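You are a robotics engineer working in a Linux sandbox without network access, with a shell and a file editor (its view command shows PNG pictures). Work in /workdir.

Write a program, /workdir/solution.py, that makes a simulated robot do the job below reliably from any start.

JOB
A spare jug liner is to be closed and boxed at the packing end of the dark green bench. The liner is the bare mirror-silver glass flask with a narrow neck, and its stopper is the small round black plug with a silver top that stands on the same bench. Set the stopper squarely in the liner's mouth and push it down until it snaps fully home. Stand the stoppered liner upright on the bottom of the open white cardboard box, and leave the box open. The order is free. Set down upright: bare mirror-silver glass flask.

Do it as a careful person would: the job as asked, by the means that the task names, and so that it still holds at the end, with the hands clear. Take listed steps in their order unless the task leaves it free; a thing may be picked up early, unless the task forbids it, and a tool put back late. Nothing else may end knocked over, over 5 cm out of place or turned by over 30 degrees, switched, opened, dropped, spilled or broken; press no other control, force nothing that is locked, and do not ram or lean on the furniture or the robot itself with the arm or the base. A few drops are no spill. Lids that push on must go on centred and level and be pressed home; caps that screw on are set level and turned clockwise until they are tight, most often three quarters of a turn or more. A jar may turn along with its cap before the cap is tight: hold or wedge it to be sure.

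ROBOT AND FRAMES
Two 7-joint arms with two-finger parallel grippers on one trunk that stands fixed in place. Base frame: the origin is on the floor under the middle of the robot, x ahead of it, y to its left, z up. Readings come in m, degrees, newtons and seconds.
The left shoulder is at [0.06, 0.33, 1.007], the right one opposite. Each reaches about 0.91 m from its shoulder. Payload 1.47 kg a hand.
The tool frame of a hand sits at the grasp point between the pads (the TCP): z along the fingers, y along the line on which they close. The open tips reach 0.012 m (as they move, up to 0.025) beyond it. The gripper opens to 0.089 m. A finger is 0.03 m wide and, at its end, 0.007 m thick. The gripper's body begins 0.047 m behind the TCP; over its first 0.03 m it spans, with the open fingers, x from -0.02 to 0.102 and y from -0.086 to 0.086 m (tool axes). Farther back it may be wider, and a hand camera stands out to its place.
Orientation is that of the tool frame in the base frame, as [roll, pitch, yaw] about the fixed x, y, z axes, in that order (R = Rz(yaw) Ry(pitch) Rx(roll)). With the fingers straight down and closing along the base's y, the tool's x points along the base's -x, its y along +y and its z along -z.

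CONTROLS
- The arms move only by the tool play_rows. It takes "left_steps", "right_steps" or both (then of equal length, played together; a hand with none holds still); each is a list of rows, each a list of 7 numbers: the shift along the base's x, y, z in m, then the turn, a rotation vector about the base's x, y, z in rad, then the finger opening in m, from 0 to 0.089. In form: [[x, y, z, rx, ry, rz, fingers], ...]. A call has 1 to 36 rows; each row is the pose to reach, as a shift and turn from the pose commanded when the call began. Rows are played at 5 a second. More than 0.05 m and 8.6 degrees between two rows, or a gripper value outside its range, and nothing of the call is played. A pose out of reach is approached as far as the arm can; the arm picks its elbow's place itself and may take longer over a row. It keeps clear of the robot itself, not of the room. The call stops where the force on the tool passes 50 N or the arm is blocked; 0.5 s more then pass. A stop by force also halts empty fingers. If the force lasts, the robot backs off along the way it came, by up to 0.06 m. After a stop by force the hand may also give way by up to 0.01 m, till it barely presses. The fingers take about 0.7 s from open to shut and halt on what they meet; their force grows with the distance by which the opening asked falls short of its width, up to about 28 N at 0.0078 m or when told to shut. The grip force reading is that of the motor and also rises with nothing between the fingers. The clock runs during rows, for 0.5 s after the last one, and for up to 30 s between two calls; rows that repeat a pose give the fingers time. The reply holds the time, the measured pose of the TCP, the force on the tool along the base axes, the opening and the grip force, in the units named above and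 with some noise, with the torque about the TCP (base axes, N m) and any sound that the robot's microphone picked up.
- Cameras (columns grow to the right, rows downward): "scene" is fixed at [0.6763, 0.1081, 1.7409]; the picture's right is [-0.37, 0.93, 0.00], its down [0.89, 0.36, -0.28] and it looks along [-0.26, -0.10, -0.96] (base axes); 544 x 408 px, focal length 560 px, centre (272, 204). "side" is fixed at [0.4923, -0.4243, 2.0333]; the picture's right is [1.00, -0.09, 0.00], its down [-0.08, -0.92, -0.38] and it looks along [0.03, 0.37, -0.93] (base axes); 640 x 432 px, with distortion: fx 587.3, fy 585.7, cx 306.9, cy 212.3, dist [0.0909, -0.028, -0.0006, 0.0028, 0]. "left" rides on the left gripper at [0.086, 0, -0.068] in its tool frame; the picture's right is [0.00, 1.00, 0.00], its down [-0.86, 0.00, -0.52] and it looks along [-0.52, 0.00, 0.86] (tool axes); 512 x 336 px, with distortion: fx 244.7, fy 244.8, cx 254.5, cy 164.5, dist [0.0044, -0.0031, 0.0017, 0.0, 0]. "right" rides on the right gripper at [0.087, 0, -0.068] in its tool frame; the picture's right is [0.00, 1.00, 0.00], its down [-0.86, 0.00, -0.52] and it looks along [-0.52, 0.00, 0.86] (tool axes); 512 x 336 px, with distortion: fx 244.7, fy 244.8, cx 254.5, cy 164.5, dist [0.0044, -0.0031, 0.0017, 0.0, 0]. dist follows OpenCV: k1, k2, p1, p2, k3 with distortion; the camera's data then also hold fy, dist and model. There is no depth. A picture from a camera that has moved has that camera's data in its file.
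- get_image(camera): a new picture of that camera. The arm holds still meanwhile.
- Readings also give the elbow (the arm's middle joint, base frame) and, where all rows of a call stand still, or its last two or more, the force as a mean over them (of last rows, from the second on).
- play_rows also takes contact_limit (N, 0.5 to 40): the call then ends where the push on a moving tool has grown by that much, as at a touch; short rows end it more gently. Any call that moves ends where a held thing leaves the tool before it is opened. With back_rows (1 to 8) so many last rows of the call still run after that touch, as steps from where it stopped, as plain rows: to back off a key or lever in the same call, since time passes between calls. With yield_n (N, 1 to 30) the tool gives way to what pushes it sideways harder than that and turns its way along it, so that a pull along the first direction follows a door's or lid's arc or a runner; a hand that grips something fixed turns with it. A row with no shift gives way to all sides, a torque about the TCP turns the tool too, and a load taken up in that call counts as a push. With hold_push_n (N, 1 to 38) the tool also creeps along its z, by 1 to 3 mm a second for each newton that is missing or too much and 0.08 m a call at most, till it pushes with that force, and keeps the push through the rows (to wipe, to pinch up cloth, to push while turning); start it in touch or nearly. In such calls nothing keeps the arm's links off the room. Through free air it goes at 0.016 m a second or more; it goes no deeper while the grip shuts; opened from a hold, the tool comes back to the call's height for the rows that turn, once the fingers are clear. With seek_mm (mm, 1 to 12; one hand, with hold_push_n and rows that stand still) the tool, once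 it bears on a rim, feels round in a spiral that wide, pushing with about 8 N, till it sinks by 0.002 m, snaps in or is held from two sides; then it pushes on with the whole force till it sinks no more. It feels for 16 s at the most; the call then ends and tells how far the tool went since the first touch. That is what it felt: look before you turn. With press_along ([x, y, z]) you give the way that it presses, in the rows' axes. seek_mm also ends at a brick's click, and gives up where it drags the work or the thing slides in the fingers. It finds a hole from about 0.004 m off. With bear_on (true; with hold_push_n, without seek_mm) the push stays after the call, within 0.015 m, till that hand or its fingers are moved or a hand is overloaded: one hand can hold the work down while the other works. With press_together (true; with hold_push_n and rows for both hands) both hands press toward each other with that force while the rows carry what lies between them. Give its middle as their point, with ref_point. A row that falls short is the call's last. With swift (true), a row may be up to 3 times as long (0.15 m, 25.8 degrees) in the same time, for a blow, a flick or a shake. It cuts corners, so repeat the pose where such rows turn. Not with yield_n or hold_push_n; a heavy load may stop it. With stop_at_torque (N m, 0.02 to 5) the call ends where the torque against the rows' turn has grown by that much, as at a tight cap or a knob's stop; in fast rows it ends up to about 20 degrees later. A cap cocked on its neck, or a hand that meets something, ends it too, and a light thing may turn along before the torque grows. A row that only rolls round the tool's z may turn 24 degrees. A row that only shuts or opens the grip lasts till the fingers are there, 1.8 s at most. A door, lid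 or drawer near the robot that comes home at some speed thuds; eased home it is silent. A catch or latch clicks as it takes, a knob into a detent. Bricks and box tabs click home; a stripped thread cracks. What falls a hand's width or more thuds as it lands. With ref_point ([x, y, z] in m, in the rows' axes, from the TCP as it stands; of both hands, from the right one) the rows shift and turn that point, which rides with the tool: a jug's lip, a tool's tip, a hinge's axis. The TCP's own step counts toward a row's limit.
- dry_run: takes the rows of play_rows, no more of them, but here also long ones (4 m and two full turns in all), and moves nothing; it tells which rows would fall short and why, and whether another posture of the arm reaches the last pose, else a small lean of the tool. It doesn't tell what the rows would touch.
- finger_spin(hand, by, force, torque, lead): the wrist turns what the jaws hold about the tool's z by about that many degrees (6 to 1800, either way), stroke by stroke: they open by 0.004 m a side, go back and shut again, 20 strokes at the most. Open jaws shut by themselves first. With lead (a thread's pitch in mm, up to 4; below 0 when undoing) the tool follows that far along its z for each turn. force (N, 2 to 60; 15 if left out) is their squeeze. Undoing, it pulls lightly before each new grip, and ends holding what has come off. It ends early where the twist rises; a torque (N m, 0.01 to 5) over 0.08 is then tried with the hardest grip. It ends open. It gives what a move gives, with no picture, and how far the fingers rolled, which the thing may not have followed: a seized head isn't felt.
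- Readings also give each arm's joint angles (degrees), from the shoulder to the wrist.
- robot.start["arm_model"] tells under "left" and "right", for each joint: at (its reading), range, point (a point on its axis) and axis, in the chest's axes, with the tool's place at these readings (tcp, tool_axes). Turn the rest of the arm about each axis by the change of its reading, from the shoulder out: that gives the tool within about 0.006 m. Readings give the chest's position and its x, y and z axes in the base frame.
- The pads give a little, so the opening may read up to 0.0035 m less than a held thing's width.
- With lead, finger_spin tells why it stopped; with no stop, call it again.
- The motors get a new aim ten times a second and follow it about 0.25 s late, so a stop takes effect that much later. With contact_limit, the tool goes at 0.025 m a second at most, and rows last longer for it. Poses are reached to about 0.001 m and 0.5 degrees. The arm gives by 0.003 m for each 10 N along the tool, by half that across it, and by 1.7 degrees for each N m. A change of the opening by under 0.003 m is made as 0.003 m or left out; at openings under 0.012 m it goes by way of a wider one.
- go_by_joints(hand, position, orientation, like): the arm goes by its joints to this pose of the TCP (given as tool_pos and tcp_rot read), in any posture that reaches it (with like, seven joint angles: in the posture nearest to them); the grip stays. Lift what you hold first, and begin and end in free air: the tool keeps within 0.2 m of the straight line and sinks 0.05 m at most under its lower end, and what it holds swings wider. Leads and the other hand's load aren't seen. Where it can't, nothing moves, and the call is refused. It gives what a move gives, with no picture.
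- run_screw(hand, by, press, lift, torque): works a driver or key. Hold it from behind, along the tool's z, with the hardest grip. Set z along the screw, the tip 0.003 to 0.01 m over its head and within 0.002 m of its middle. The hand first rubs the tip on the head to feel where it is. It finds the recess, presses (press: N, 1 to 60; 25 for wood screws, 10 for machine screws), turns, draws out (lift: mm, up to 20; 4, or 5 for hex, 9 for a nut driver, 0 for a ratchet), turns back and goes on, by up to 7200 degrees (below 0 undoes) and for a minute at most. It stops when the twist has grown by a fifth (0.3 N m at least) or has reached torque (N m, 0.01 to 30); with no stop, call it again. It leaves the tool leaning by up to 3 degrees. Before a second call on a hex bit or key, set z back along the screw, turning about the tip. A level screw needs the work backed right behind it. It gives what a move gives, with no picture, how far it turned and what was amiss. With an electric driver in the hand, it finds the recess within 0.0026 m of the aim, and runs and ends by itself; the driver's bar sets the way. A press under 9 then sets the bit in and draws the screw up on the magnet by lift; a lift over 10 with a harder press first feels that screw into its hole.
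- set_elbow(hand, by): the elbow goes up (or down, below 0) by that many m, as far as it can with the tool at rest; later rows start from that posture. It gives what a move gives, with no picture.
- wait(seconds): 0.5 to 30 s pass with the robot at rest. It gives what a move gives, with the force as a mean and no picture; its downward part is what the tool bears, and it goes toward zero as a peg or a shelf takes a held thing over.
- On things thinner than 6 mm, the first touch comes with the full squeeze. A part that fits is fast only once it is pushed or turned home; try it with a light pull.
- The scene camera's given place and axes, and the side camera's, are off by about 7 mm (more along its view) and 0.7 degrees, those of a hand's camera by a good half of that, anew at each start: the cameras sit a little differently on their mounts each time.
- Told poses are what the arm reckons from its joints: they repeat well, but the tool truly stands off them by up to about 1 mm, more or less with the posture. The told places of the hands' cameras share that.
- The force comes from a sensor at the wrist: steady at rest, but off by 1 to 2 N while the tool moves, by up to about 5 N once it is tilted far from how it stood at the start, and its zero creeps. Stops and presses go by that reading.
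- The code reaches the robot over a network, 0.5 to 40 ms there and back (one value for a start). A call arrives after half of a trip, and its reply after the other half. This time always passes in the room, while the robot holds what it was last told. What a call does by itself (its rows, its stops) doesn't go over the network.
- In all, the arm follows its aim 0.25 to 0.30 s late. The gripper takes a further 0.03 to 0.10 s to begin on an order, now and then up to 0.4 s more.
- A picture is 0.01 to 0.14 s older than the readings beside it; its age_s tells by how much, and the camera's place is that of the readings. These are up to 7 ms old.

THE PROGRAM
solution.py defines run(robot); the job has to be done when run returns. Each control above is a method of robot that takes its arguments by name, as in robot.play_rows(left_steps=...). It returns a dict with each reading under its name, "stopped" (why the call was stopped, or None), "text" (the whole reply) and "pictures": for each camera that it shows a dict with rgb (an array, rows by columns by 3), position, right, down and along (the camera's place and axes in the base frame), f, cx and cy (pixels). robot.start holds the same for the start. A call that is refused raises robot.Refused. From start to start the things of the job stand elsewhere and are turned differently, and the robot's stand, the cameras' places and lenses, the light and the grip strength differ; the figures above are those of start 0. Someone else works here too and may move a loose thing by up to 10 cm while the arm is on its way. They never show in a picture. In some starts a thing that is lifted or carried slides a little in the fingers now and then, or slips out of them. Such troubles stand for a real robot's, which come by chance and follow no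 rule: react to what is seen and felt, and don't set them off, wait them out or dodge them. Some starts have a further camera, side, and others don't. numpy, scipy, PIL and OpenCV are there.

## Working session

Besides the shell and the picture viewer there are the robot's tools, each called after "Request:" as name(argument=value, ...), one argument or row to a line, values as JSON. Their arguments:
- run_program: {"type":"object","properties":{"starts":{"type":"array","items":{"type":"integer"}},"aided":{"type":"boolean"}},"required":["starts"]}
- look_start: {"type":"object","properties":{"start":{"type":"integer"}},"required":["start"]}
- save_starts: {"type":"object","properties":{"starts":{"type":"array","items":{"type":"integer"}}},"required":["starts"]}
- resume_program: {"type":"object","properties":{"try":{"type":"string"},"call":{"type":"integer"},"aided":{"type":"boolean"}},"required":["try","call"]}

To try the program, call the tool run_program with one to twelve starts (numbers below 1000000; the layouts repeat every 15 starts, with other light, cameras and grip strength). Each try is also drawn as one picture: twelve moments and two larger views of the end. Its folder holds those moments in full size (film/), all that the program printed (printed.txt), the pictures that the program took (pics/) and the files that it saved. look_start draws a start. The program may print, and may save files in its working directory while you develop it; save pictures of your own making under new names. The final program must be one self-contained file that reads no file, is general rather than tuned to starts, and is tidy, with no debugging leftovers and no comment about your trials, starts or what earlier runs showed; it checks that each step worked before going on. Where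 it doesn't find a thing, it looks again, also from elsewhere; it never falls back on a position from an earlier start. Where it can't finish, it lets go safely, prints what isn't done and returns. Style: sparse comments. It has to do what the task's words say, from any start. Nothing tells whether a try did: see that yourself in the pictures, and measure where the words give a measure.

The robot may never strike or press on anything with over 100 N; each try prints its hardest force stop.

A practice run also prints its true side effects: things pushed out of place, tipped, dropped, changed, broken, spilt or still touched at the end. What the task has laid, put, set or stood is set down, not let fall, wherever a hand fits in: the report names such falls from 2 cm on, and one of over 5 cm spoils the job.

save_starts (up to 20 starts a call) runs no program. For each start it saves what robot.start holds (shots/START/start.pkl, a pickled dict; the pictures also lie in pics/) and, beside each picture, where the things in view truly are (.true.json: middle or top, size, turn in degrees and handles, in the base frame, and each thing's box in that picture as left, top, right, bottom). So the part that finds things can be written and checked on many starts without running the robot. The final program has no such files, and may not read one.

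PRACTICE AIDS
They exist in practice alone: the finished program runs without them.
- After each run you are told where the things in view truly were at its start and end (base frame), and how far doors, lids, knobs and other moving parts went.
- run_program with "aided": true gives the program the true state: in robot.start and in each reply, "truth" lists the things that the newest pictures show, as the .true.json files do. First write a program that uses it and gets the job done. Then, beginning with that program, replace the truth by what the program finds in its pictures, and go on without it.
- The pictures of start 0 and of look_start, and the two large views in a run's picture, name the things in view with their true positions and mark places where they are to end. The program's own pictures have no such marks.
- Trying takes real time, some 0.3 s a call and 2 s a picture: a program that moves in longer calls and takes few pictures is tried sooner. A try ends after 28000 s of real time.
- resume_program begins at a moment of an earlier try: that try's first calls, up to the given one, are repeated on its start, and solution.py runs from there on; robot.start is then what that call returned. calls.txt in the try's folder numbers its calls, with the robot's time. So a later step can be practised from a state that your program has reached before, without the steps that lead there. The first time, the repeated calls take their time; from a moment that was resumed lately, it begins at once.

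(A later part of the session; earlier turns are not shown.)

View /workdir/dev/m1.png

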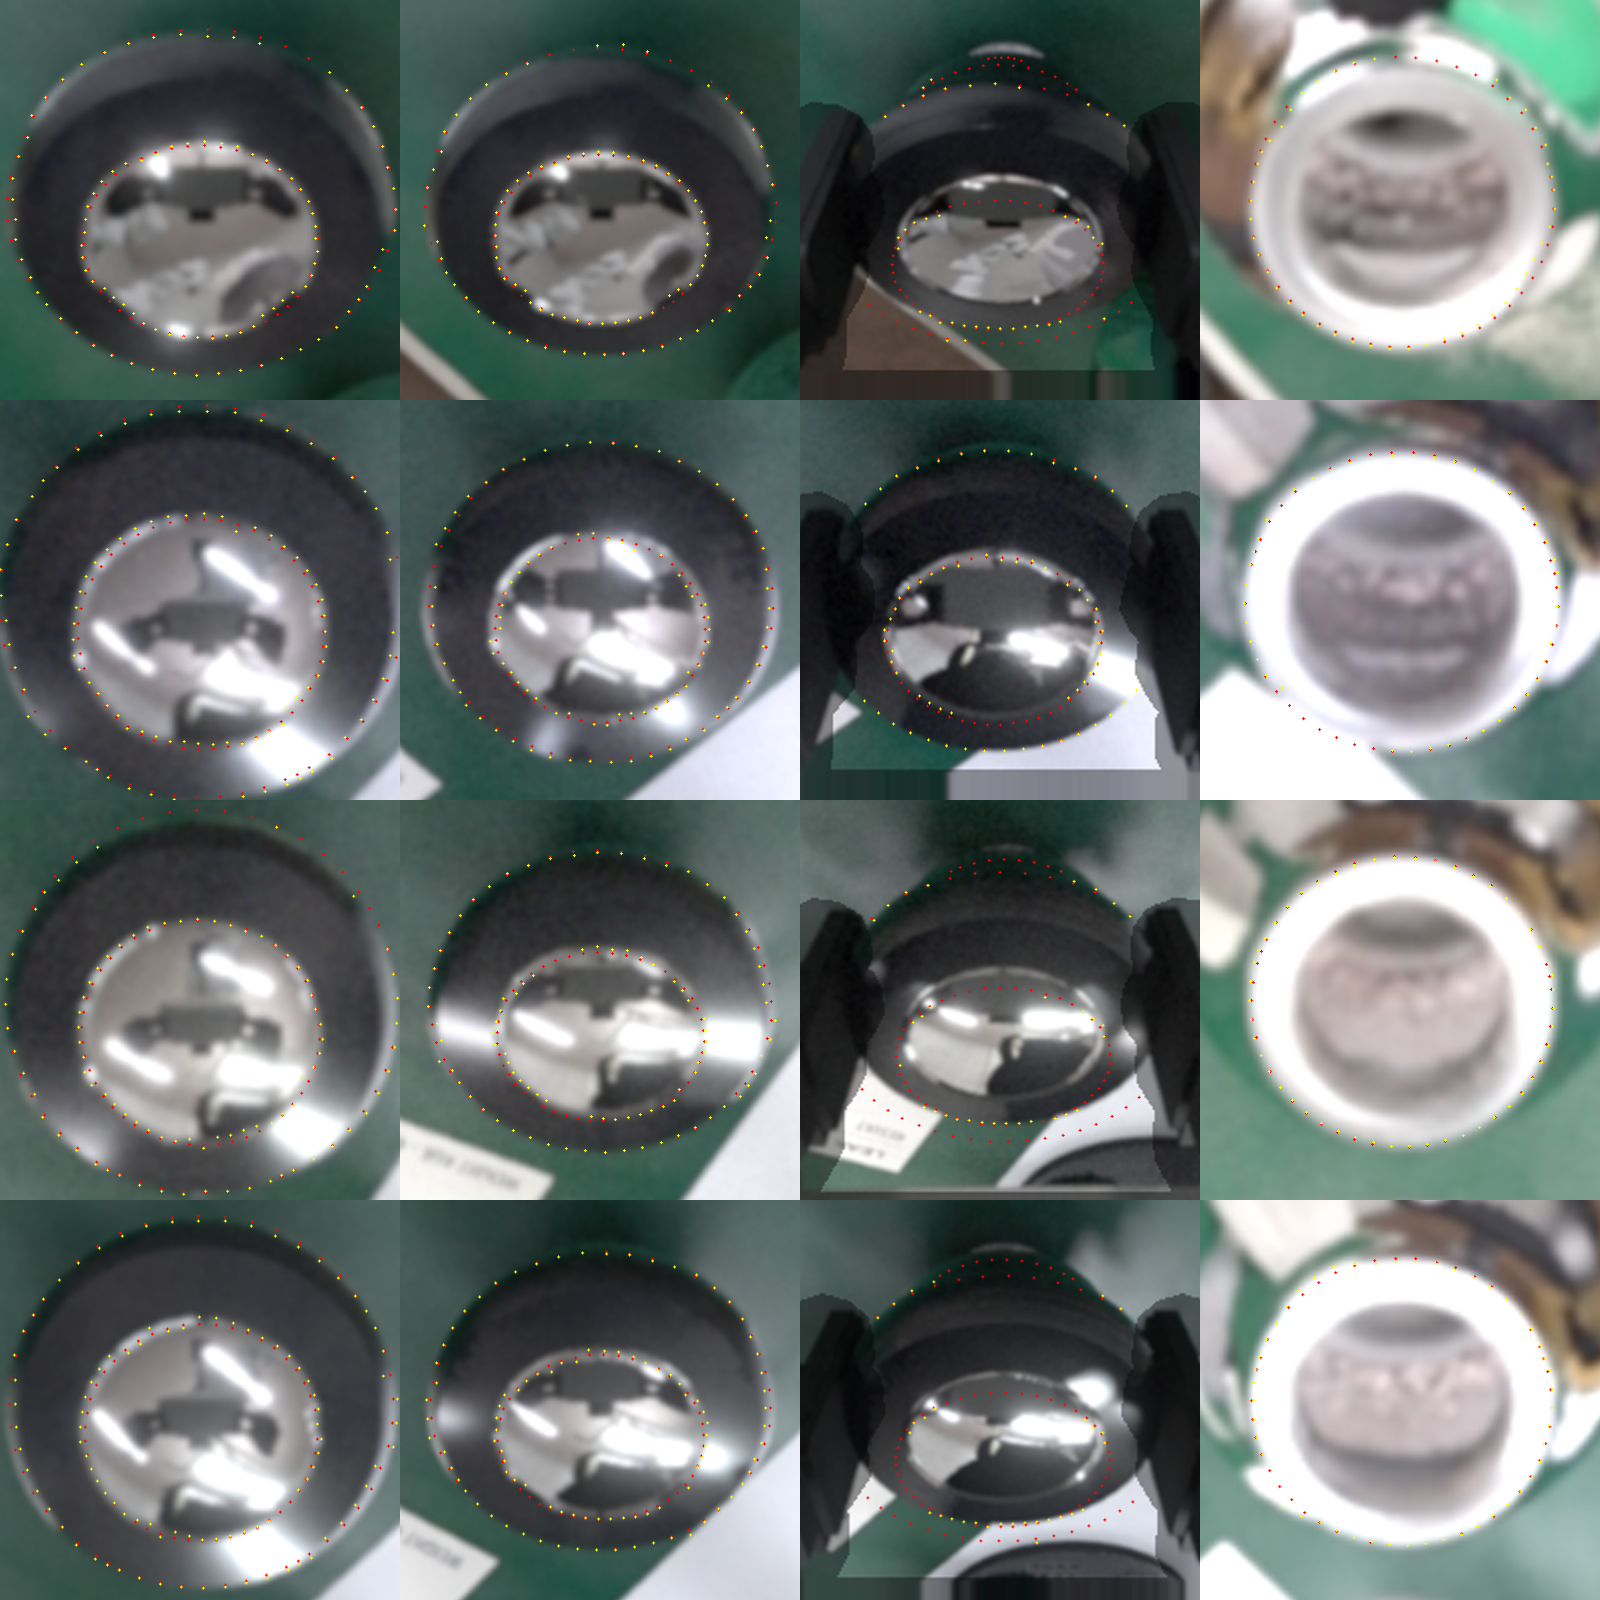

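```bash
cd /workdir; ls; ls src dev runs; wc -l src/*.py; cat src/a_head.py src/b_world.py src/c_hand.py
```

```text
dev
pics
runs
shots
solution.py
src
start0
dev:
ds.py
geo.py
lib0.py
m1.png
m2.png
mock.py
mont.py
plantest.py
show.py
showrun.py
summ.py
t1.py

runs:
002_start9
003_start9
004_start9
005_start9
006_start0
006_start1
006_start2
006_start3
006_start4
006_start5
007_start0
007_start1
007_start2
007_start5
008_start10
008_start11
008_start12
008_start3
008_start4
008_start5
008_start6
008_start7
008_start8
008_start9

src:
a_head.py
b_world.py
c_hand.py
d_plan.py
e_see.py
z_aided.py
   56 src/a_head.py
   87 src/b_world.py
  187 src/c_hand.py
   88 src/d_plan.py
  214 src/e_see.py
  150 src/z_aided.py
  782 total
"""Close a glass jug liner with its stopper and stand it in the open box.

Things are found by matching their known shapes to the pictures. Every grip, view and path is
searched for reach and clearance. The stopper is pressed home on the bench, and the liner is
then carried by it.
"""
import itertools

import cv2
import numpy as np
from scipy import ndimage, optimize, spatial
from scipy.spatial.transform import Rotation

UP = np.array([0.0, 0.0, 1.0])
BENCH = 0.75

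# Round things as (radius, height) outlines, and as stacks of (radius, bottom, top) cylinders.
LINER_HEIGHT, RIM_RADIUS = 0.151, 0.0225
LINER_SOLID = [(0.05, 0.0, 0.115), (0.037, 0.115, 0.132), (0.026, 0.132, LINER_HEIGHT)]
STOPPER_HEIGHT, CAP_WIDTH = 0.055, 0.07
STOPPER_SOLID = [(0.016, 0.0, 0.021), (0.028, 0.021, 0.04), (0.035, 0.04, STOPPER_HEIGHT)]
GRIP_HEIGHT = 0.047
SEATED, BELLY = 0.138, 0.07

# Box walls as (direction, distance from the middle, half length, height); flaps hinge on top.
BOX_WALLS = [(0, 0.0935, 0.075, 0.215), (90, 0.0735, 0.095, 0.219),
             (180, 0.0935, 0.075, 0.215), (270, 0.0735, 0.095, 0.219)]
FLAP_LENGTH, BOX_FLOOR, BOX_RISE = 0.072, 0.003, 0.26

WIDE, RELEASE = 0.089, 0.082
CAMERA_MOUNT = np.array([0.086, 0.0, -0.068])
WRIST_REACH, WRIST_BACK, WRIST_OFFSET = 0.634, 0.247, 0.076
UPPER_ARM, FOREARM = 0.2977, 0.3511


class Setback(Exception):
    """A step did not work; the job goes on from a fresh look."""


def unit(v):
    return v / np.maximum(np.linalg.norm(v, axis=-1, keepdims=True), 1e-9)


def heading(degrees):
    a = np.radians(degrees)
    return np.stack([np.cos(a), np.sin(a), np.zeros_like(a)], -1)


def turn(vector):
    return Rotation.from_rotvec(vector).as_matrix()


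def grid(*axes):
    return np.array(list(itertools.product(*axes)), float)


# ---------------------------------------------------------------- shapes and clearance

def box_plates(box):
    """Walls, then flaps, as (middle of the lower edge, along, up, half length, height).

    A box is [x, y, yaw, four flap angles].
    """
    walls, flaps = [], []
    for (angle, distance, half, height), flap in zip(BOX_WALLS, np.radians(box[3:])):
        out, along = heading(box[2] + angle), heading(box[2] + angle + 90)
        foot = np.array([box[0], box[1], BENCH]) + distance * out
        walls.append((foot, along, UP, half, height))
        flaps.append((foot + height * UP, along, np.cos(flap) * UP + np.sin(flap) * out,
                      half, FLAP_LENGTH))
    return walls + flaps


def box_distance(points, box):
    nearest = np.full(points.shape[:-1], np.inf)
    for foot, along, up, half, height in box_plates(box):
        axes = np.stack([along, up, np.cross(along, up)], 1)
        local = points @ axes - (foot + up * height / 2) @ axes
        beyond = np.maximum(np.abs(local) - [half, height / 2, 0], 0)
        nearest = np.minimum(nearest, np.einsum('...i,...i', beyond, beyond))
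    return np.sqrt(nearest) - 0.0015


def solid_distance(points, solid, foot, axis):
    height = (points - foot) @ axis
    radius = np.linalg.norm(points - foot - height[..., None] * axis, axis=-1)
    return np.min([np.hypot(np.maximum(radius - r, 0),
                            np.maximum(np.maximum(low - height, height - high), 0))
                   for r, low, high in solid], 0)


class World:
    """Where things are believed to be. The liner and the stopper are (foot, axis)."""

    def __init__(self):
        self.box = self.liner = self.stopper = self.clutter = None

    def distance(self, points, skip=()):
        found = [np.full(points.shape[:-1], 0.1)]
        if 'bench' not in skip:
            found.append(points[..., 2] - BENCH)
        if self.box is not None and 'box' not in skip:
            found.append(box_distance(points, self.box))
        if self.liner is not None and 'liner' not in skip:
            found.append(solid_distance(points, LINER_SOLID, *self.liner))
        if self.stopper is not None and 'stopper' not in skip:
            found.append(solid_distance(points, STOPPER_SOLID, *self.stopper))
        if self.clutter is not None:
            found.append(self.clutter.query(points, distance_upper_bound=0.1)[0])
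        return np.min(found, 0)


def hand_spheres(opening):
    """The hand as rows of [x, y, z, radius] in the tool frame."""
    tip, knuckle_y, knuckle_z = (np.interp(opening, [0, 0.07, WIDE], v) for v in
                                 ([0.025, 0.02, 0.014], [0.045, 0.07, 0.077], [-0.05, -0.056, -0.064]))
    finger = opening / 2 + 0.006
    rows = [(0.092, 0, -0.078, 0.021), (0.07, 0, -0.096, 0.01), (0.05, 0, -0.11, 0.01),
            (-0.038, 0, -0.095, 0.024), (0, 0, -0.07, 0.028), (0, 0, -0.17, 0.043),
            (0, 0, -0.21, 0.043), (0, 0, -0.25, 0.045)]
    for s in (-1, 1):
        rows += [(x, s * finger, tip - back, 0.008) for x in (-0.009, 0.009)
                 for back in (0.006, 0.022, 0.038)]
        rows += [(0, s * knuckle_y, knuckle_z, 0.011),
                 (0, s * (knuckle_y + finger) / 2, (knuckle_z + tip - 0.04) / 2, 0.013),
                 (0, s * 0.027, -0.07, 0.029), (0, s * 0.021, -0.1, 0.034), (0, s * 0.013, -0.133, 0.039),
                 (0.015, s * 0.042, -0.056, 0.012), (-0.015, s * 0.042, -0.056, 0.012)]
    return np.array(rows)


def load_spheres(foot, axis, with_liner):
    """The stopper, and the liner under it, as spheres; foot and axis are the stopper's."""
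    side = unit(np.cross(axis, [0, 1, 0]))
    rows = [(*(foot + 0.013 * axis), 0.019), (*(foot + 0.034 * axis), 0.03)]
    for a in np.radians(range(0, 360, 45)):
        out = np.cos(a) * side + np.sin(a) * np.cross(axis, side)
        rows.append((*(foot + 0.047 * axis + 0.025 * out), 0.012))
    if with_liner:
        rows += [(*(foot + (h - SEATED) * axis), r) for h, r in
                 ((0.046, 0.05), (0.068, 0.051), (0.09, 0.049), (0.122, 0.033))]
    return np.array(rows)


# ---------------------------------------------------------------- arms

class Hand:
    """One arm. A pose is [x, y, z, yaw, tilt] of a point that rides with the tool.

    Tilt is about the closing line. A pose out of reach leans toward the shoulder about that point.
    """

    def __init__(self, robot, name, world):
        self.robot, self.name, self.world = robot, name, world
        self.side = 1 if name == 'left' else -1
        self.reading = dict(robot.start)
        self.shoulder = (np.array(self.reading['chest position'])
                         + self.reading['arm_model'][name]['point'][0])
        self.aim = self.measured()
        self.opening = WIDE
        self.point, self.load = np.zeros(3), None
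        x_axis = self.aim[1][:, 0]
        self.pose = np.array([*self.aim[0], np.degrees(np.arctan2(-x_axis[1], -x_axis[0])), 0.0])

    def read(self, key):
        return np.array(self.reading[f'{self.name}_{key}'])

    def measured(self):
        return self.read('tool_pos'), Rotation.from_euler('xyz', self.read('tcp_rot'), degrees=True).as_matrix()

    def bearing(self, place):
        return np.degrees(np.arctan2(*(np.asarray(place)[..., :2] - self.shoulder[:2]).T[::-1]))

    def yaws(self, place, step=15):
        """The yaws that the last joint allows over this place."""
        return self.bearing(place) + self.side * np.arange(35, 336, step)

    def wrist(self, tcp, axes):
        along = axes[..., 2]
        flange = tcp - WRIST_BACK * along
        home = self.shoulder - flange
        return flange + WRIST_OFFSET * unit(home - np.sum(home * along, -1, keepdims=True) * along)

    def frames(self, poses, point=None):
        """The TCPs, tool axes, leans and wrist distances of these poses."""
        poses = np.atleast_2d(poses)
        point = self.point if point is None else point
        place = poses[:, :3]
        angles = np.column_stack([180 - poses[:, 4], poses[:, 3]])
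        upright = Rotation.from_euler('yz', angles, degrees=True).as_matrix()
        hinge = np.cross(unit((place - self.shoulder) * [1, 1, 0]), UP)

        def leaned(rows, lean):
            axes = turn(hinge[rows] * np.radians(lean)[:, None]) @ upright[rows]
            tcp = place[rows] - axes @ point
            return tcp, axes, np.linalg.norm(self.wrist(tcp, axes) - self.shoulder, axis=1)

        every, lean = np.arange(len(poses)), np.zeros(len(poses))
        far = every[leaned(every, lean)[2] > WRIST_REACH]
        if len(far):
            low, high = np.zeros(len(far)), np.full(len(far), 40.0)
            for _ in range(7):
                middle = (low + high) / 2
                short = leaned(far, middle)[2] > WRIST_REACH
                low, high = np.where(short, middle, low), np.where(short, high, middle)
            lean[far] = high
        tcp, axes, stretch = leaned(every, lean)
        return tcp, axes, lean, stretch

    def forearm(self, tcp, axes):
        """Three points from the wrist toward a raised elbow."""
        wrist = self.wrist(tcp, axes)
        span = np.linalg.norm(wrist - self.shoulder, axis=1, keepdims=True)
        along = (wrist - self.shoulder) / span
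        part = (span ** 2 + UPPER_ARM ** 2 - FOREARM ** 2) / (2 * span)
        elbow = (self.shoulder + part * along
                 + np.sqrt(np.maximum(UPPER_ARM ** 2 - part ** 2, 0)) * unit(UP - along[:, 2:] * along))
        return np.stack([wrist + k * (elbow - wrist) for k in (0, 0.25, 0.5)], 1)

    def clearance(self, tcp, axes, spheres, skip=()):
        centres = tcp[:, None] + spheres[:, :3] @ axes.transpose(0, 2, 1)
        return (self.world.distance(centres, skip) - spheres[:, 3]).min(1)

    def room(self, poses, skip=(), point=None, load=None, opening=None):
        """Clearance (below 0 where out of reach), lean and wrist distance at each pose."""
        tcp, axes, lean, stretch = self.frames(poses, point)
        load = self.load if load is None else load
        opening = opening or (WIDE if load is None else CAP_WIDTH)
        free = np.minimum(self.clearance(tcp, axes, hand_spheres(opening), skip),
                          self.world.distance(self.forearm(tcp, axes), skip).min(1) - 0.06)
        if load is not None:
            free = np.minimum(free, self.clearance(tcp, axes, load, (*skip, 'bench')))
        reachable = (stretch <= WRIST_REACH + 0.002) & (stretch > 0.25)
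        return np.where(reachable, free, -0.1), lean, stretch

    def set_point(self, point):
        self.point = np.array(point, float)
        self.pose[:3] = self.aim[0] + self.aim[1] @ self.point

    def play(self, tcps, axes, **options):
        """Send these frames as the rows of one call; tell whether it ran to its end."""
        turns = Rotation.from_matrix(np.array(axes) @ self.aim[1].T).as_rotvec()
        rows = np.column_stack([np.array(tcps) - self.aim[0], turns, np.full(len(turns), self.opening)])
        self.reading.update({'heard': None, **self.robot.play_rows(**{f'{self.name}_steps': rows.tolist()}, **options)})
        stopped = self.reading['stopped']
        self.aim = self.measured() if stopped else (np.array(tcps[-1]), np.array(axes[-1]))
        return not stopped

    def follow(self, path, step=0.035, twist=7.0, **options):
        """Move through these poses; tell whether the last one was reached."""
        corners = [self.pose, *np.atleast_2d(path)]
        fine = np.concatenate([np.linspace(a, b, 300) for a, b in zip(corners, corners[1:])])
        tcp, axes = self.frames(fine)[:2]
        tcp, axes = np.vstack([[self.aim[0]], tcp]), np.vstack([[self.aim[1]], axes])
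        angle = np.degrees(Rotation.from_matrix(axes[1:] @ axes[:-1].transpose(0, 2, 1)).magnitude())
        effort = np.cumsum(np.maximum(np.linalg.norm(np.diff(tcp, axis=0), axis=1) / step, angle / twist))
        count = int(np.ceil(effort[-1])) + 1
        marks = np.interp(np.arange(1, count + 2), [0, 1, count, count + 1],
                          [0, 0.5 / count, 1 - 0.5 / count, 1]) * effort[-1]
        picks = np.minimum(np.searchsorted(effort, marks), len(fine) - 1)
        picks[-1] = len(fine) - 1
        swept = np.cumsum(angle)[picks]
        parts = max(int(np.ceil(len(picks) / 36)), int(np.ceil(swept[-1] / 150)))
        while any(np.ptp(s) > 160 for s in np.array_split(swept, parts)):
            parts += 1
        for part in np.array_split(picks, parts):
            done = self.play(tcp[part + 1], axes[part + 1], **options)
            here, turned = self.measured()
            if not done or np.linalg.norm(here - self.aim[0]) > 0.006:
                gap = (np.linalg.norm(tcp[1:] - here, axis=1)
                       + 0.05 * np.linalg.norm(axes[1:] - turned, axis=(1, 2)))
                self.aim, self.pose = (here, turned), fine[gap.argmin()].copy()
                self.set_point(self.point)
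                return False
            self.pose = fine[part[-1]].copy()
        return True

    def route(self, goal, skip=()):
        """The shortest of a family of up-back-and-over paths that stays clear, with its clearance."""
        start, goal = self.pose, np.array(goal, float)
        top = max(start[2], goal[2])
        paths = [np.array([start, start, (start + goal) / 2, (start + goal) / 2, goal, goal])]
        for rise, lift, first, last, late in grid((0, 0.05, 0.1, 0.17, 0.25), (0.3, 1), (0, 0.07, 0.15),
                                                  (0, 0.07, 0.15), (0, 1)):
            a, b, c, d = start.copy(), start.copy(), goal.copy(), goal.copy()
            b[2] = c[2] = top + rise
            a[2], d[2] = a[2] + lift * (b[2] - a[2]), d[2] + lift * (c[2] - d[2])
            b[:2] -= first * heading(self.bearing(start))[:2]
            c[:2] -= last * heading(self.bearing(goal))[:2]
            if late and first + last == 0:
                continue
            if late:
                b[0] = c[0] = min(b[0], c[0])
            paths.append(np.array([start, a, b, c, d, goal]))
        lengths = [np.linalg.norm(np.diff(p[:, :3], axis=0), axis=1).sum() for p in paths]
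        wanted = min(0.025, self.room([start, goal], skip)[0].min() - 0.003)
        best = (-np.inf, None)
        for index in np.argsort(lengths, kind='stable'):
            path = paths[index]
            counts = [2 + int(np.linalg.norm((b - a) * [1, 1, 1, 0.002, 0.004]) / 0.012)
                      for a, b in zip(path, path[1:])]
            free = self.room(np.concatenate([np.linspace(a, b, n) for a, b, n in
                                             zip(path, path[1:], counts)]), skip)[0].min()
            if free > best[0] + 0.001:
                best = (free, path[1:])
            if free >= wanted:
                break
        return best[1], best[0], wanted

    def travel(self, goal, skip=(), **options):
        path, free, wanted = self.route(goal, skip)
        if free < min(wanted, 0.004):
            raise Setback(f'the {self.name} hand has no clear way')
        if not self.follow(path, **options):
            raise Setback(f'the {self.name} hand was stopped on its way: {self.reading["stopped"]}')

    def fingers(self, opening, rows=3):
        self.opening = opening
        self.play([self.aim[0]] * rows, [self.aim[1]] * rows)

    def force(self):
        self.reading.update(self.robot.wait(seconds=0.6))
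        return self.read('mean force')

    def holds_cap(self):
        return self.opening == 0 and abs(self.read('opening') - CAP_WIDTH) < 0.005

    def park(self):
        self.travel([0.33, 0.33 * self.side, 1.15, 70 * self.side, 0])
```

```bash
cd /workdir; cat src/d_plan.py src/z_aided.py
```

```text
# ---------------------------------------------------------------- choosing grips and views

def tool_axes(tilt):
    return turn([0, np.radians(180 - tilt), 0])


def best_station(hand, places, tilt, rises, level, skip, near, **carried):
    """The best pose at one of these places, judged along the way straight up from it.

    Up to the rise `level` the tool may not lean. Gives (merit, pose, clearance).
    """
    poses = np.array([[*place, yaw, tilt] for place in places for yaw in hand.yaws(places[0])])
    column = np.repeat(poses[:, None], len(rises), 1)
    column[..., 2] += rises
    free, lean, stretch = (v.reshape(len(poses), -1) for v in hand.room(column.reshape(-1, 5), skip, **carried))
    low = np.asarray(rises) <= level
    free = np.where(lean[:, low].max(1) > 0, -0.1, free.min(1))
    merit = (np.minimum(free, 0.012) + 0.35 * np.clip(free, 0.012, 0.025)
             + 0.1 * np.minimum(WRIST_REACH - stretch[:, low].max(1), 0.03)
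             - 6e-5 * lean.max(1) - 6e-6 * np.abs(poses[:, 3] - near)
             - 0.05 * np.linalg.norm(poses[:, :3] - places[0], axis=1))
    best = merit.argmax()
    return merit[best], poses[best], free[best]


def plan_pick(hand, foot, tilt):
    return best_station(hand, [foot + GRIP_HEIGHT * UP], tilt, [0, 0.02, 0.04, 0.06], 0.02,
                        ('stopper',), hand.pose[3])


def plan_insert(hand, foot, axis, tilt, near):
    """Where the stopper's foot goes into the mouth; foot and axis are in the tool frame."""
    return best_station(hand, [hand.world.liner[0] + SEATED * UP], tilt, [0, 0.02, 0.04, 0.06], 0.03,
                        ('stopper', 'liner'), near, point=foot, load=load_spheres(foot, axis, False), opening=WIDE)


def plan_boxing(hand, foot, axis, tilt, near):
    """Where the liner's belly goes in the box; foot and axis are the stopper's, in the tool frame."""
    box = hand.world.box
    middle = np.array([box[0], box[1], BENCH + BOX_FLOOR + BELLY])
    places = [middle + a * heading(box[2]) + b * heading(box[2] + 90)
              for a, b in grid((0, -0.012, 0.012, -0.024, 0.024), (0, -0.008, 0.008))]
    return best_station(hand, places, tilt, [0, 0.02, 0.045, 0.07, 0.1, 0.14, 0.18, 0.22, BOX_RISE], 0.01,
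                        ('stopper', 'liner'), near, point=foot + (BELLY - SEATED) * axis,
                        load=load_spheres(foot, axis, True), opening=RELEASE)


def plan_transfer(hands, foot, plan_place):
    """The hand and the pose for taking the stopper so that it can also be put where it goes."""
    best = (-np.inf,)
    for hand, tilt in itertools.product(hands, (0, -10, 10, -18, 18, -26, 26, -34)):
        merit, pose, free = plan_pick(hand, foot, tilt)
        cost = 8e-5 * abs(tilt)
        if free > 0 and merit - cost > best[0]:
            axis = tool_axes(tilt).T @ UP
            other, end, other_free = plan_place(hand, -GRIP_HEIGHT * axis, axis, tilt, pose[3])
            if min(merit, other) - cost > best[0]:
                best = (min(merit, other) - cost, hand, pose, min(free, other_free), end)
    if len(best) == 1 or best[3] < 0.002:
        raise Setback('no grip leaves room for the hand')
    log('transfer', best[1].name, best[2].round(3), best[4].round(3), 'free', round(best[3], 4))
    return best[1], best[2]


def plan_view(hand, target, distance, yaw, skip=()):
    """A pose near this yaw from which the hand's camera has a free view of the target."""
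    options = grid(hand.yaws(target, 20), (0, -15, 15, 30, 45), (12, 22, 34), (1, 1.25, 1.6))
    if hand.load is not None:
        options = options[options[:, 2] < 25]
    aside = np.radians(options[:, 2])
    sight = np.column_stack([-np.sin(aside), 0 * aside, np.cos(aside)]) * (distance * options[:, 3:])
    axes = Rotation.from_euler('yz', np.column_stack([180 - options[:, 1], options[:, 0]]), degrees=True).as_matrix()
    place = target + np.einsum('nij,nj->ni', axes, hand.point - CAMERA_MOUNT - sight)
    poses = np.column_stack([place, options[:, :2]])
    free, lean, _ = hand.room(poses)
    toward = np.einsum('nij,nj->ni', axes, -sight)
    rays = target + toward[:, None] * np.linspace(0.15, 1, 14)[:, None]
    open_view = hand.world.distance(rays, ('bench', 'liner', 'stopper', *skip)).min(1)
    slant = np.degrees(np.arccos(unit(toward)[:, 2]))
    cost = (np.abs(options[:, 0] - yaw) + 1.5 * np.abs(options[:, 1]) + np.abs(options[:, 2] - 22)
            + 3 * np.maximum(slant - 30, 0) + 100 * (options[:, 3] - 1)
            + 8000 * np.maximum(0.025 - open_view, 0) + 5000 * np.maximum(0.03 - free, 0))
    cost[(free < 0.012) | (lean > 0)] = np.inf
    if not np.isfinite(cost.min()):
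        raise Setback(f'the {hand.name} hand cannot get a view')
    return poses[cost.argmin()]


import pickle, time
import builtins
LOG=open('log.txt','w')
def print(*a): builtins.print(*a,file=LOG,flush=True)
log=print
def say(*a): builtins.print(*a); print(*a)

class Spy:
    def __init__(s, robot):
        s.r, s.start, s.Refused, s.n, s.seen = robot, robot.start, robot.Refused, 0, {}
        s.last = {}; s.note(robot.start, 'start')
    def note(s, r, name):
        prev = s.last; s.last = {**s.last, **r}
        for t in r.get('truth', []):
            if t['name'] in ('bare glass liner', 'jug stopper', 'jug box'):
                o = s.seen.get(t['name'])
                if o and (np.linalg.norm(np.subtract(o['centre'], t['centre'])) > 0.004 or abs(o['tilt']-t['tilt'])>3):
                    print('   truth', s.n, name, t['name'], t['centre'], t['tilt'], t['yaw'], 'L', s.last['left_tool_pos'], 'R', s.last['right_tool_pos'])
                    rel = []
                    for h in ('left', 'right'):
                        f = lambda st, th: Rotation.from_euler('xyz', st[h + '_tcp_rot'], degrees=True).as_matrix().T @ (np.array(th['centre']) - st[h + '_tool_pos'])
                        a, b = f(prev, o), f(s.last, t); rel.append((np.linalg.norm(a - b), a.round(3), b.round(3)))
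                    m = min(rel, key=lambda x: x[0])
                    if m[0] > 0.003: say('ODD', s.n, s.last['t'], t['name'], o['centre'], t['centre'], 'tilt', t['tilt'], 'yaw', o['yaw'], t['yaw'], 'L', s.last['left_tool_pos'], 'R', s.last['right_tool_pos'], m[1], m[2], r.get('heard'))
            s.seen[t['name']] = t
        if r.get('heard') or r.get('stopped'): print('   call', s.n, name, r.get('heard'), str(r.get('stopped'))[:90])
    def __getattr__(s, name):
        def f(**k):
            r = getattr(s.r, name)(**k); s.n += 1; s.note(r, name); return r
        return f

class Job:
    def __init__(s, robot):
        s.robot = robot; s.world = World(); s.hands = [Hand(robot, n, s.world) for n in ('left', 'right')]; s.pics=[]
    def look(s, cam, tag):
        r = s.robot.get_image(camera=cam)
        s.pics.append(dict(tag=tag, cam=cam, pic=r['pictures'][cam], truth=dict(s.robot.seen), state={k: v for k, v in s.robot.last.items() if k not in ('pictures', 'truth','text')}))
        s.update()
    def update(s):
        T = s.robot.seen; w = s.world
        b = T['jug box']; w.box = np.array([*b['centre'][:2], b['yaw'], 40, 35, 40, 25.])
        if 'jug box back flap' in T and np.dot(np.subtract(T['jug box back flap']['centre'], b['centre']), heading(b['yaw'] + 90.)) > 0: w.box[[4, 6]] = 25, 35
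        for n, k in (('liner', 'bare glass liner'), ('stopper', 'jug stopper')):
            t = T[k]; setattr(w, n, (np.array([*t['centre'][:2], t['foot_top_z'][0]]), UP))
            if t['tilt'] > 8 and not any(h.load is not None for h in s.hands): raise RuntimeError('tipped ' + n)
    def pick(s, hand, pose, with_liner):
        w = s.world
        for k in range(3):
            foot = w.stopper[0].copy()
            hand.travel(plan_view(hand, foot + 0.05 * UP, 0.15, pose[3])); s.look(hand.name, 'cap_last')
            if np.linalg.norm(w.stopper[0] - foot) > 0.01: raise Setback('moved')
            break
        hand.travel(pose + [0, 0, 0.05, 0, 0], ('stopper',)); s.look(hand.name, 'cap_hover')
        if np.linalg.norm(w.stopper[0] - foot) > 0.005: raise Setback('moved')
        hand.follow(pose, step=0.012, contact_limit=4)
        hand.fingers(0.0); s.look(hand.name, 'gripped')
        if not hand.holds_cap(): raise Setback('missed')
        axis = tool_axes(pose[4]).T @ UP; foot = -GRIP_HEIGHT * axis
        f0 = hand.force()
        hand.set_point(foot + (BELLY - SEATED) * axis * with_liner); hand.load = load_spheres(foot, axis, with_liner)
        ok = hand.follow(hand.pose + [0, 0, 0.015, 0, 0], step=0.006)
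        print('weight', f0 - hand.force(), hand.read('opening'), hand.read('grip_force'))
        if not ok: raise Setback('lost')
        return foot, axis
    def stopper(s):
        w = s.world
        hand, pose = plan_transfer(s.hands, w.stopper[0], plan_insert)
        s.hands[1 - s.hands.index(hand)].park()
        rim = w.liner[0] + LINER_HEIGHT * UP
        for yaw in hand.yaws(rim)[[2, 9, 16]]:
            hand.travel(plan_view(hand, rim, 0.16, yaw)); s.look(hand.name, 'rim')
            if np.linalg.norm(w.liner[0] + LINER_HEIGHT * UP - rim) > 0.005: raise Setback('moved')
        foot, axis = s.pick(hand, pose, False)
        for k in range(3):
            rim = w.liner[0] + LINER_HEIGHT * UP
            _, end, free = plan_insert(hand, foot, axis, pose[4], hand.pose[3])
            if free < 0.002: raise Setback('no room')
            w.stopper = None
            hand.travel(plan_view(hand, rim, 0.185, end[3])); s.look(hand.name, 'rim_held')
            if np.linalg.norm(w.liner[0] + LINER_HEIGHT * UP - rim) < 0.003: break
        w.stopper = None
        hand.travel(end + [0, 0, 0.03, 0, 0], ('liner',)); s.look(hand.name, 'insert_hover')
        hand.follow(end - [0, 0, 0.01, 0, 0], step=0.003, contact_limit=3)
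        print('contact', hand.pose[2] - end[2])
        p0, R0 = hand.measured(); f0 = hand.force()
        for k in range(10):
            p, R = hand.measured()
            shift = (p0 - p) * [1, 1, 0] - 0.003 * UP
            hand.play([hand.aim[0] + shift] * 3, [R0 @ R.T @ hand.aim[1]] * 3)
            print('  push', (hand.measured()[0] - p0).round(4), (hand.read('mean force') - f0).round(1), hand.reading['heard'])
            if hand.reading['heard']: break
        p = hand.measured()[0]; goal = np.array([p0[0], p0[1], p[2]])
        hand.play([(hand.aim[0] + goal) / 2, goal, goal], [hand.aim[1], R0, R0]); hand.set_point(hand.point)
        s.look(hand.name, 'pressed')
        s.release(hand, WIDE)
        s.closed = True
    def release(s, hand, opening):
        hand.fingers(opening, 4); hand.load = None; hand.set_point([0, 0, 0])
        hand.follow(hand.pose + [0, 0, 0.06, 0, 0], step=0.012); s.look(hand.name, 'released')
    def boxing(s):
        w = s.world
        hand, pose = plan_transfer(s.hands, w.stopper[0], plan_boxing)
        other = s.hands[1 - s.hands.index(hand)]; other.park()
        mid = np.array([*w.box[:2], BENCH + 0.22])
        for yaw in hand.yaws(mid)[[2, 12]]:
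            hand.travel(plan_view(hand, mid, 0.3, yaw, ('box',))); s.look(hand.name, 'box')
        foot, axis = s.pick(hand, pose, True)
        for k in range(3):
            box = w.box.copy()
            _, end, free = plan_boxing(hand, foot, axis, pose[4], hand.pose[3])
            hand.travel(end + [0, 0, BOX_RISE, 0, 0], ('liner', 'stopper'), step=0.025, twist=5)
            s.look(hand.name, 'box_held'); s.look('scene', 'box_held')
            if np.linalg.norm(w.box[:2] - box[:2]) < 0.003: break
        hand.follow(end + [0, 0, 0.015, 0, 0], step=0.015, twist=3)
        s.look(hand.name, 'box_in')
        hand.follow(end - [0, 0, 0.01, 0, 0], step=0.003, contact_limit=3)
        print('contact', hand.pose[2] - end[2], hand.force())
        s.release(hand, RELEASE)
        hand.follow(hand.pose + [0, 0, 0.08, 0, 0], step=0.02); hand.opening = WIDE; s.look(hand.name, 'boxed')
        s.done = True
    def survey(s):
        for h in s.hands:
            if h.pose[2] < 1.15: h.follow([*h.pose[:2], 1.15, *h.pose[3:]])
            h.park()
        s.look('scene', 'survey'); 
        if 'side' in s.robot.start['pictures']: s.look('side', 'survey')
        for h in s.hands:
            h.travel([0.44, 0.2 * h.side, 1.22, 20 * h.side, -12]); s.look(h.name, 'survey')
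            if h.side < 0: h.park()

def run(robot):
    j = Job(Spy(robot)); j.closed = j.done = False; j.update()
    try:
        for k in range(6):
            try:
                j.survey()
                if not j.closed: j.stopper()
                j.boxing(); break
            except Setback as e:
                say('SETBACK', e)
                for h in j.hands:
                    if h.load is not None or h.opening == 0:
                        j.look(h.name, 'setback'); j.look('scene', 'setback')
                        if h.holds_cap(): raise RuntimeError('holding')
                        h.load = None; h.set_point([0, 0, 0]); h.fingers(WIDE)
        for h in j.hands: h.park()
        j.look('scene', 'end')
    except RuntimeError as e: say('GAVE UP', e)
    finally:
        pickle.dump(j.pics, open('pics.pkl', 'wb')); print('cpu', time.process_time())
```

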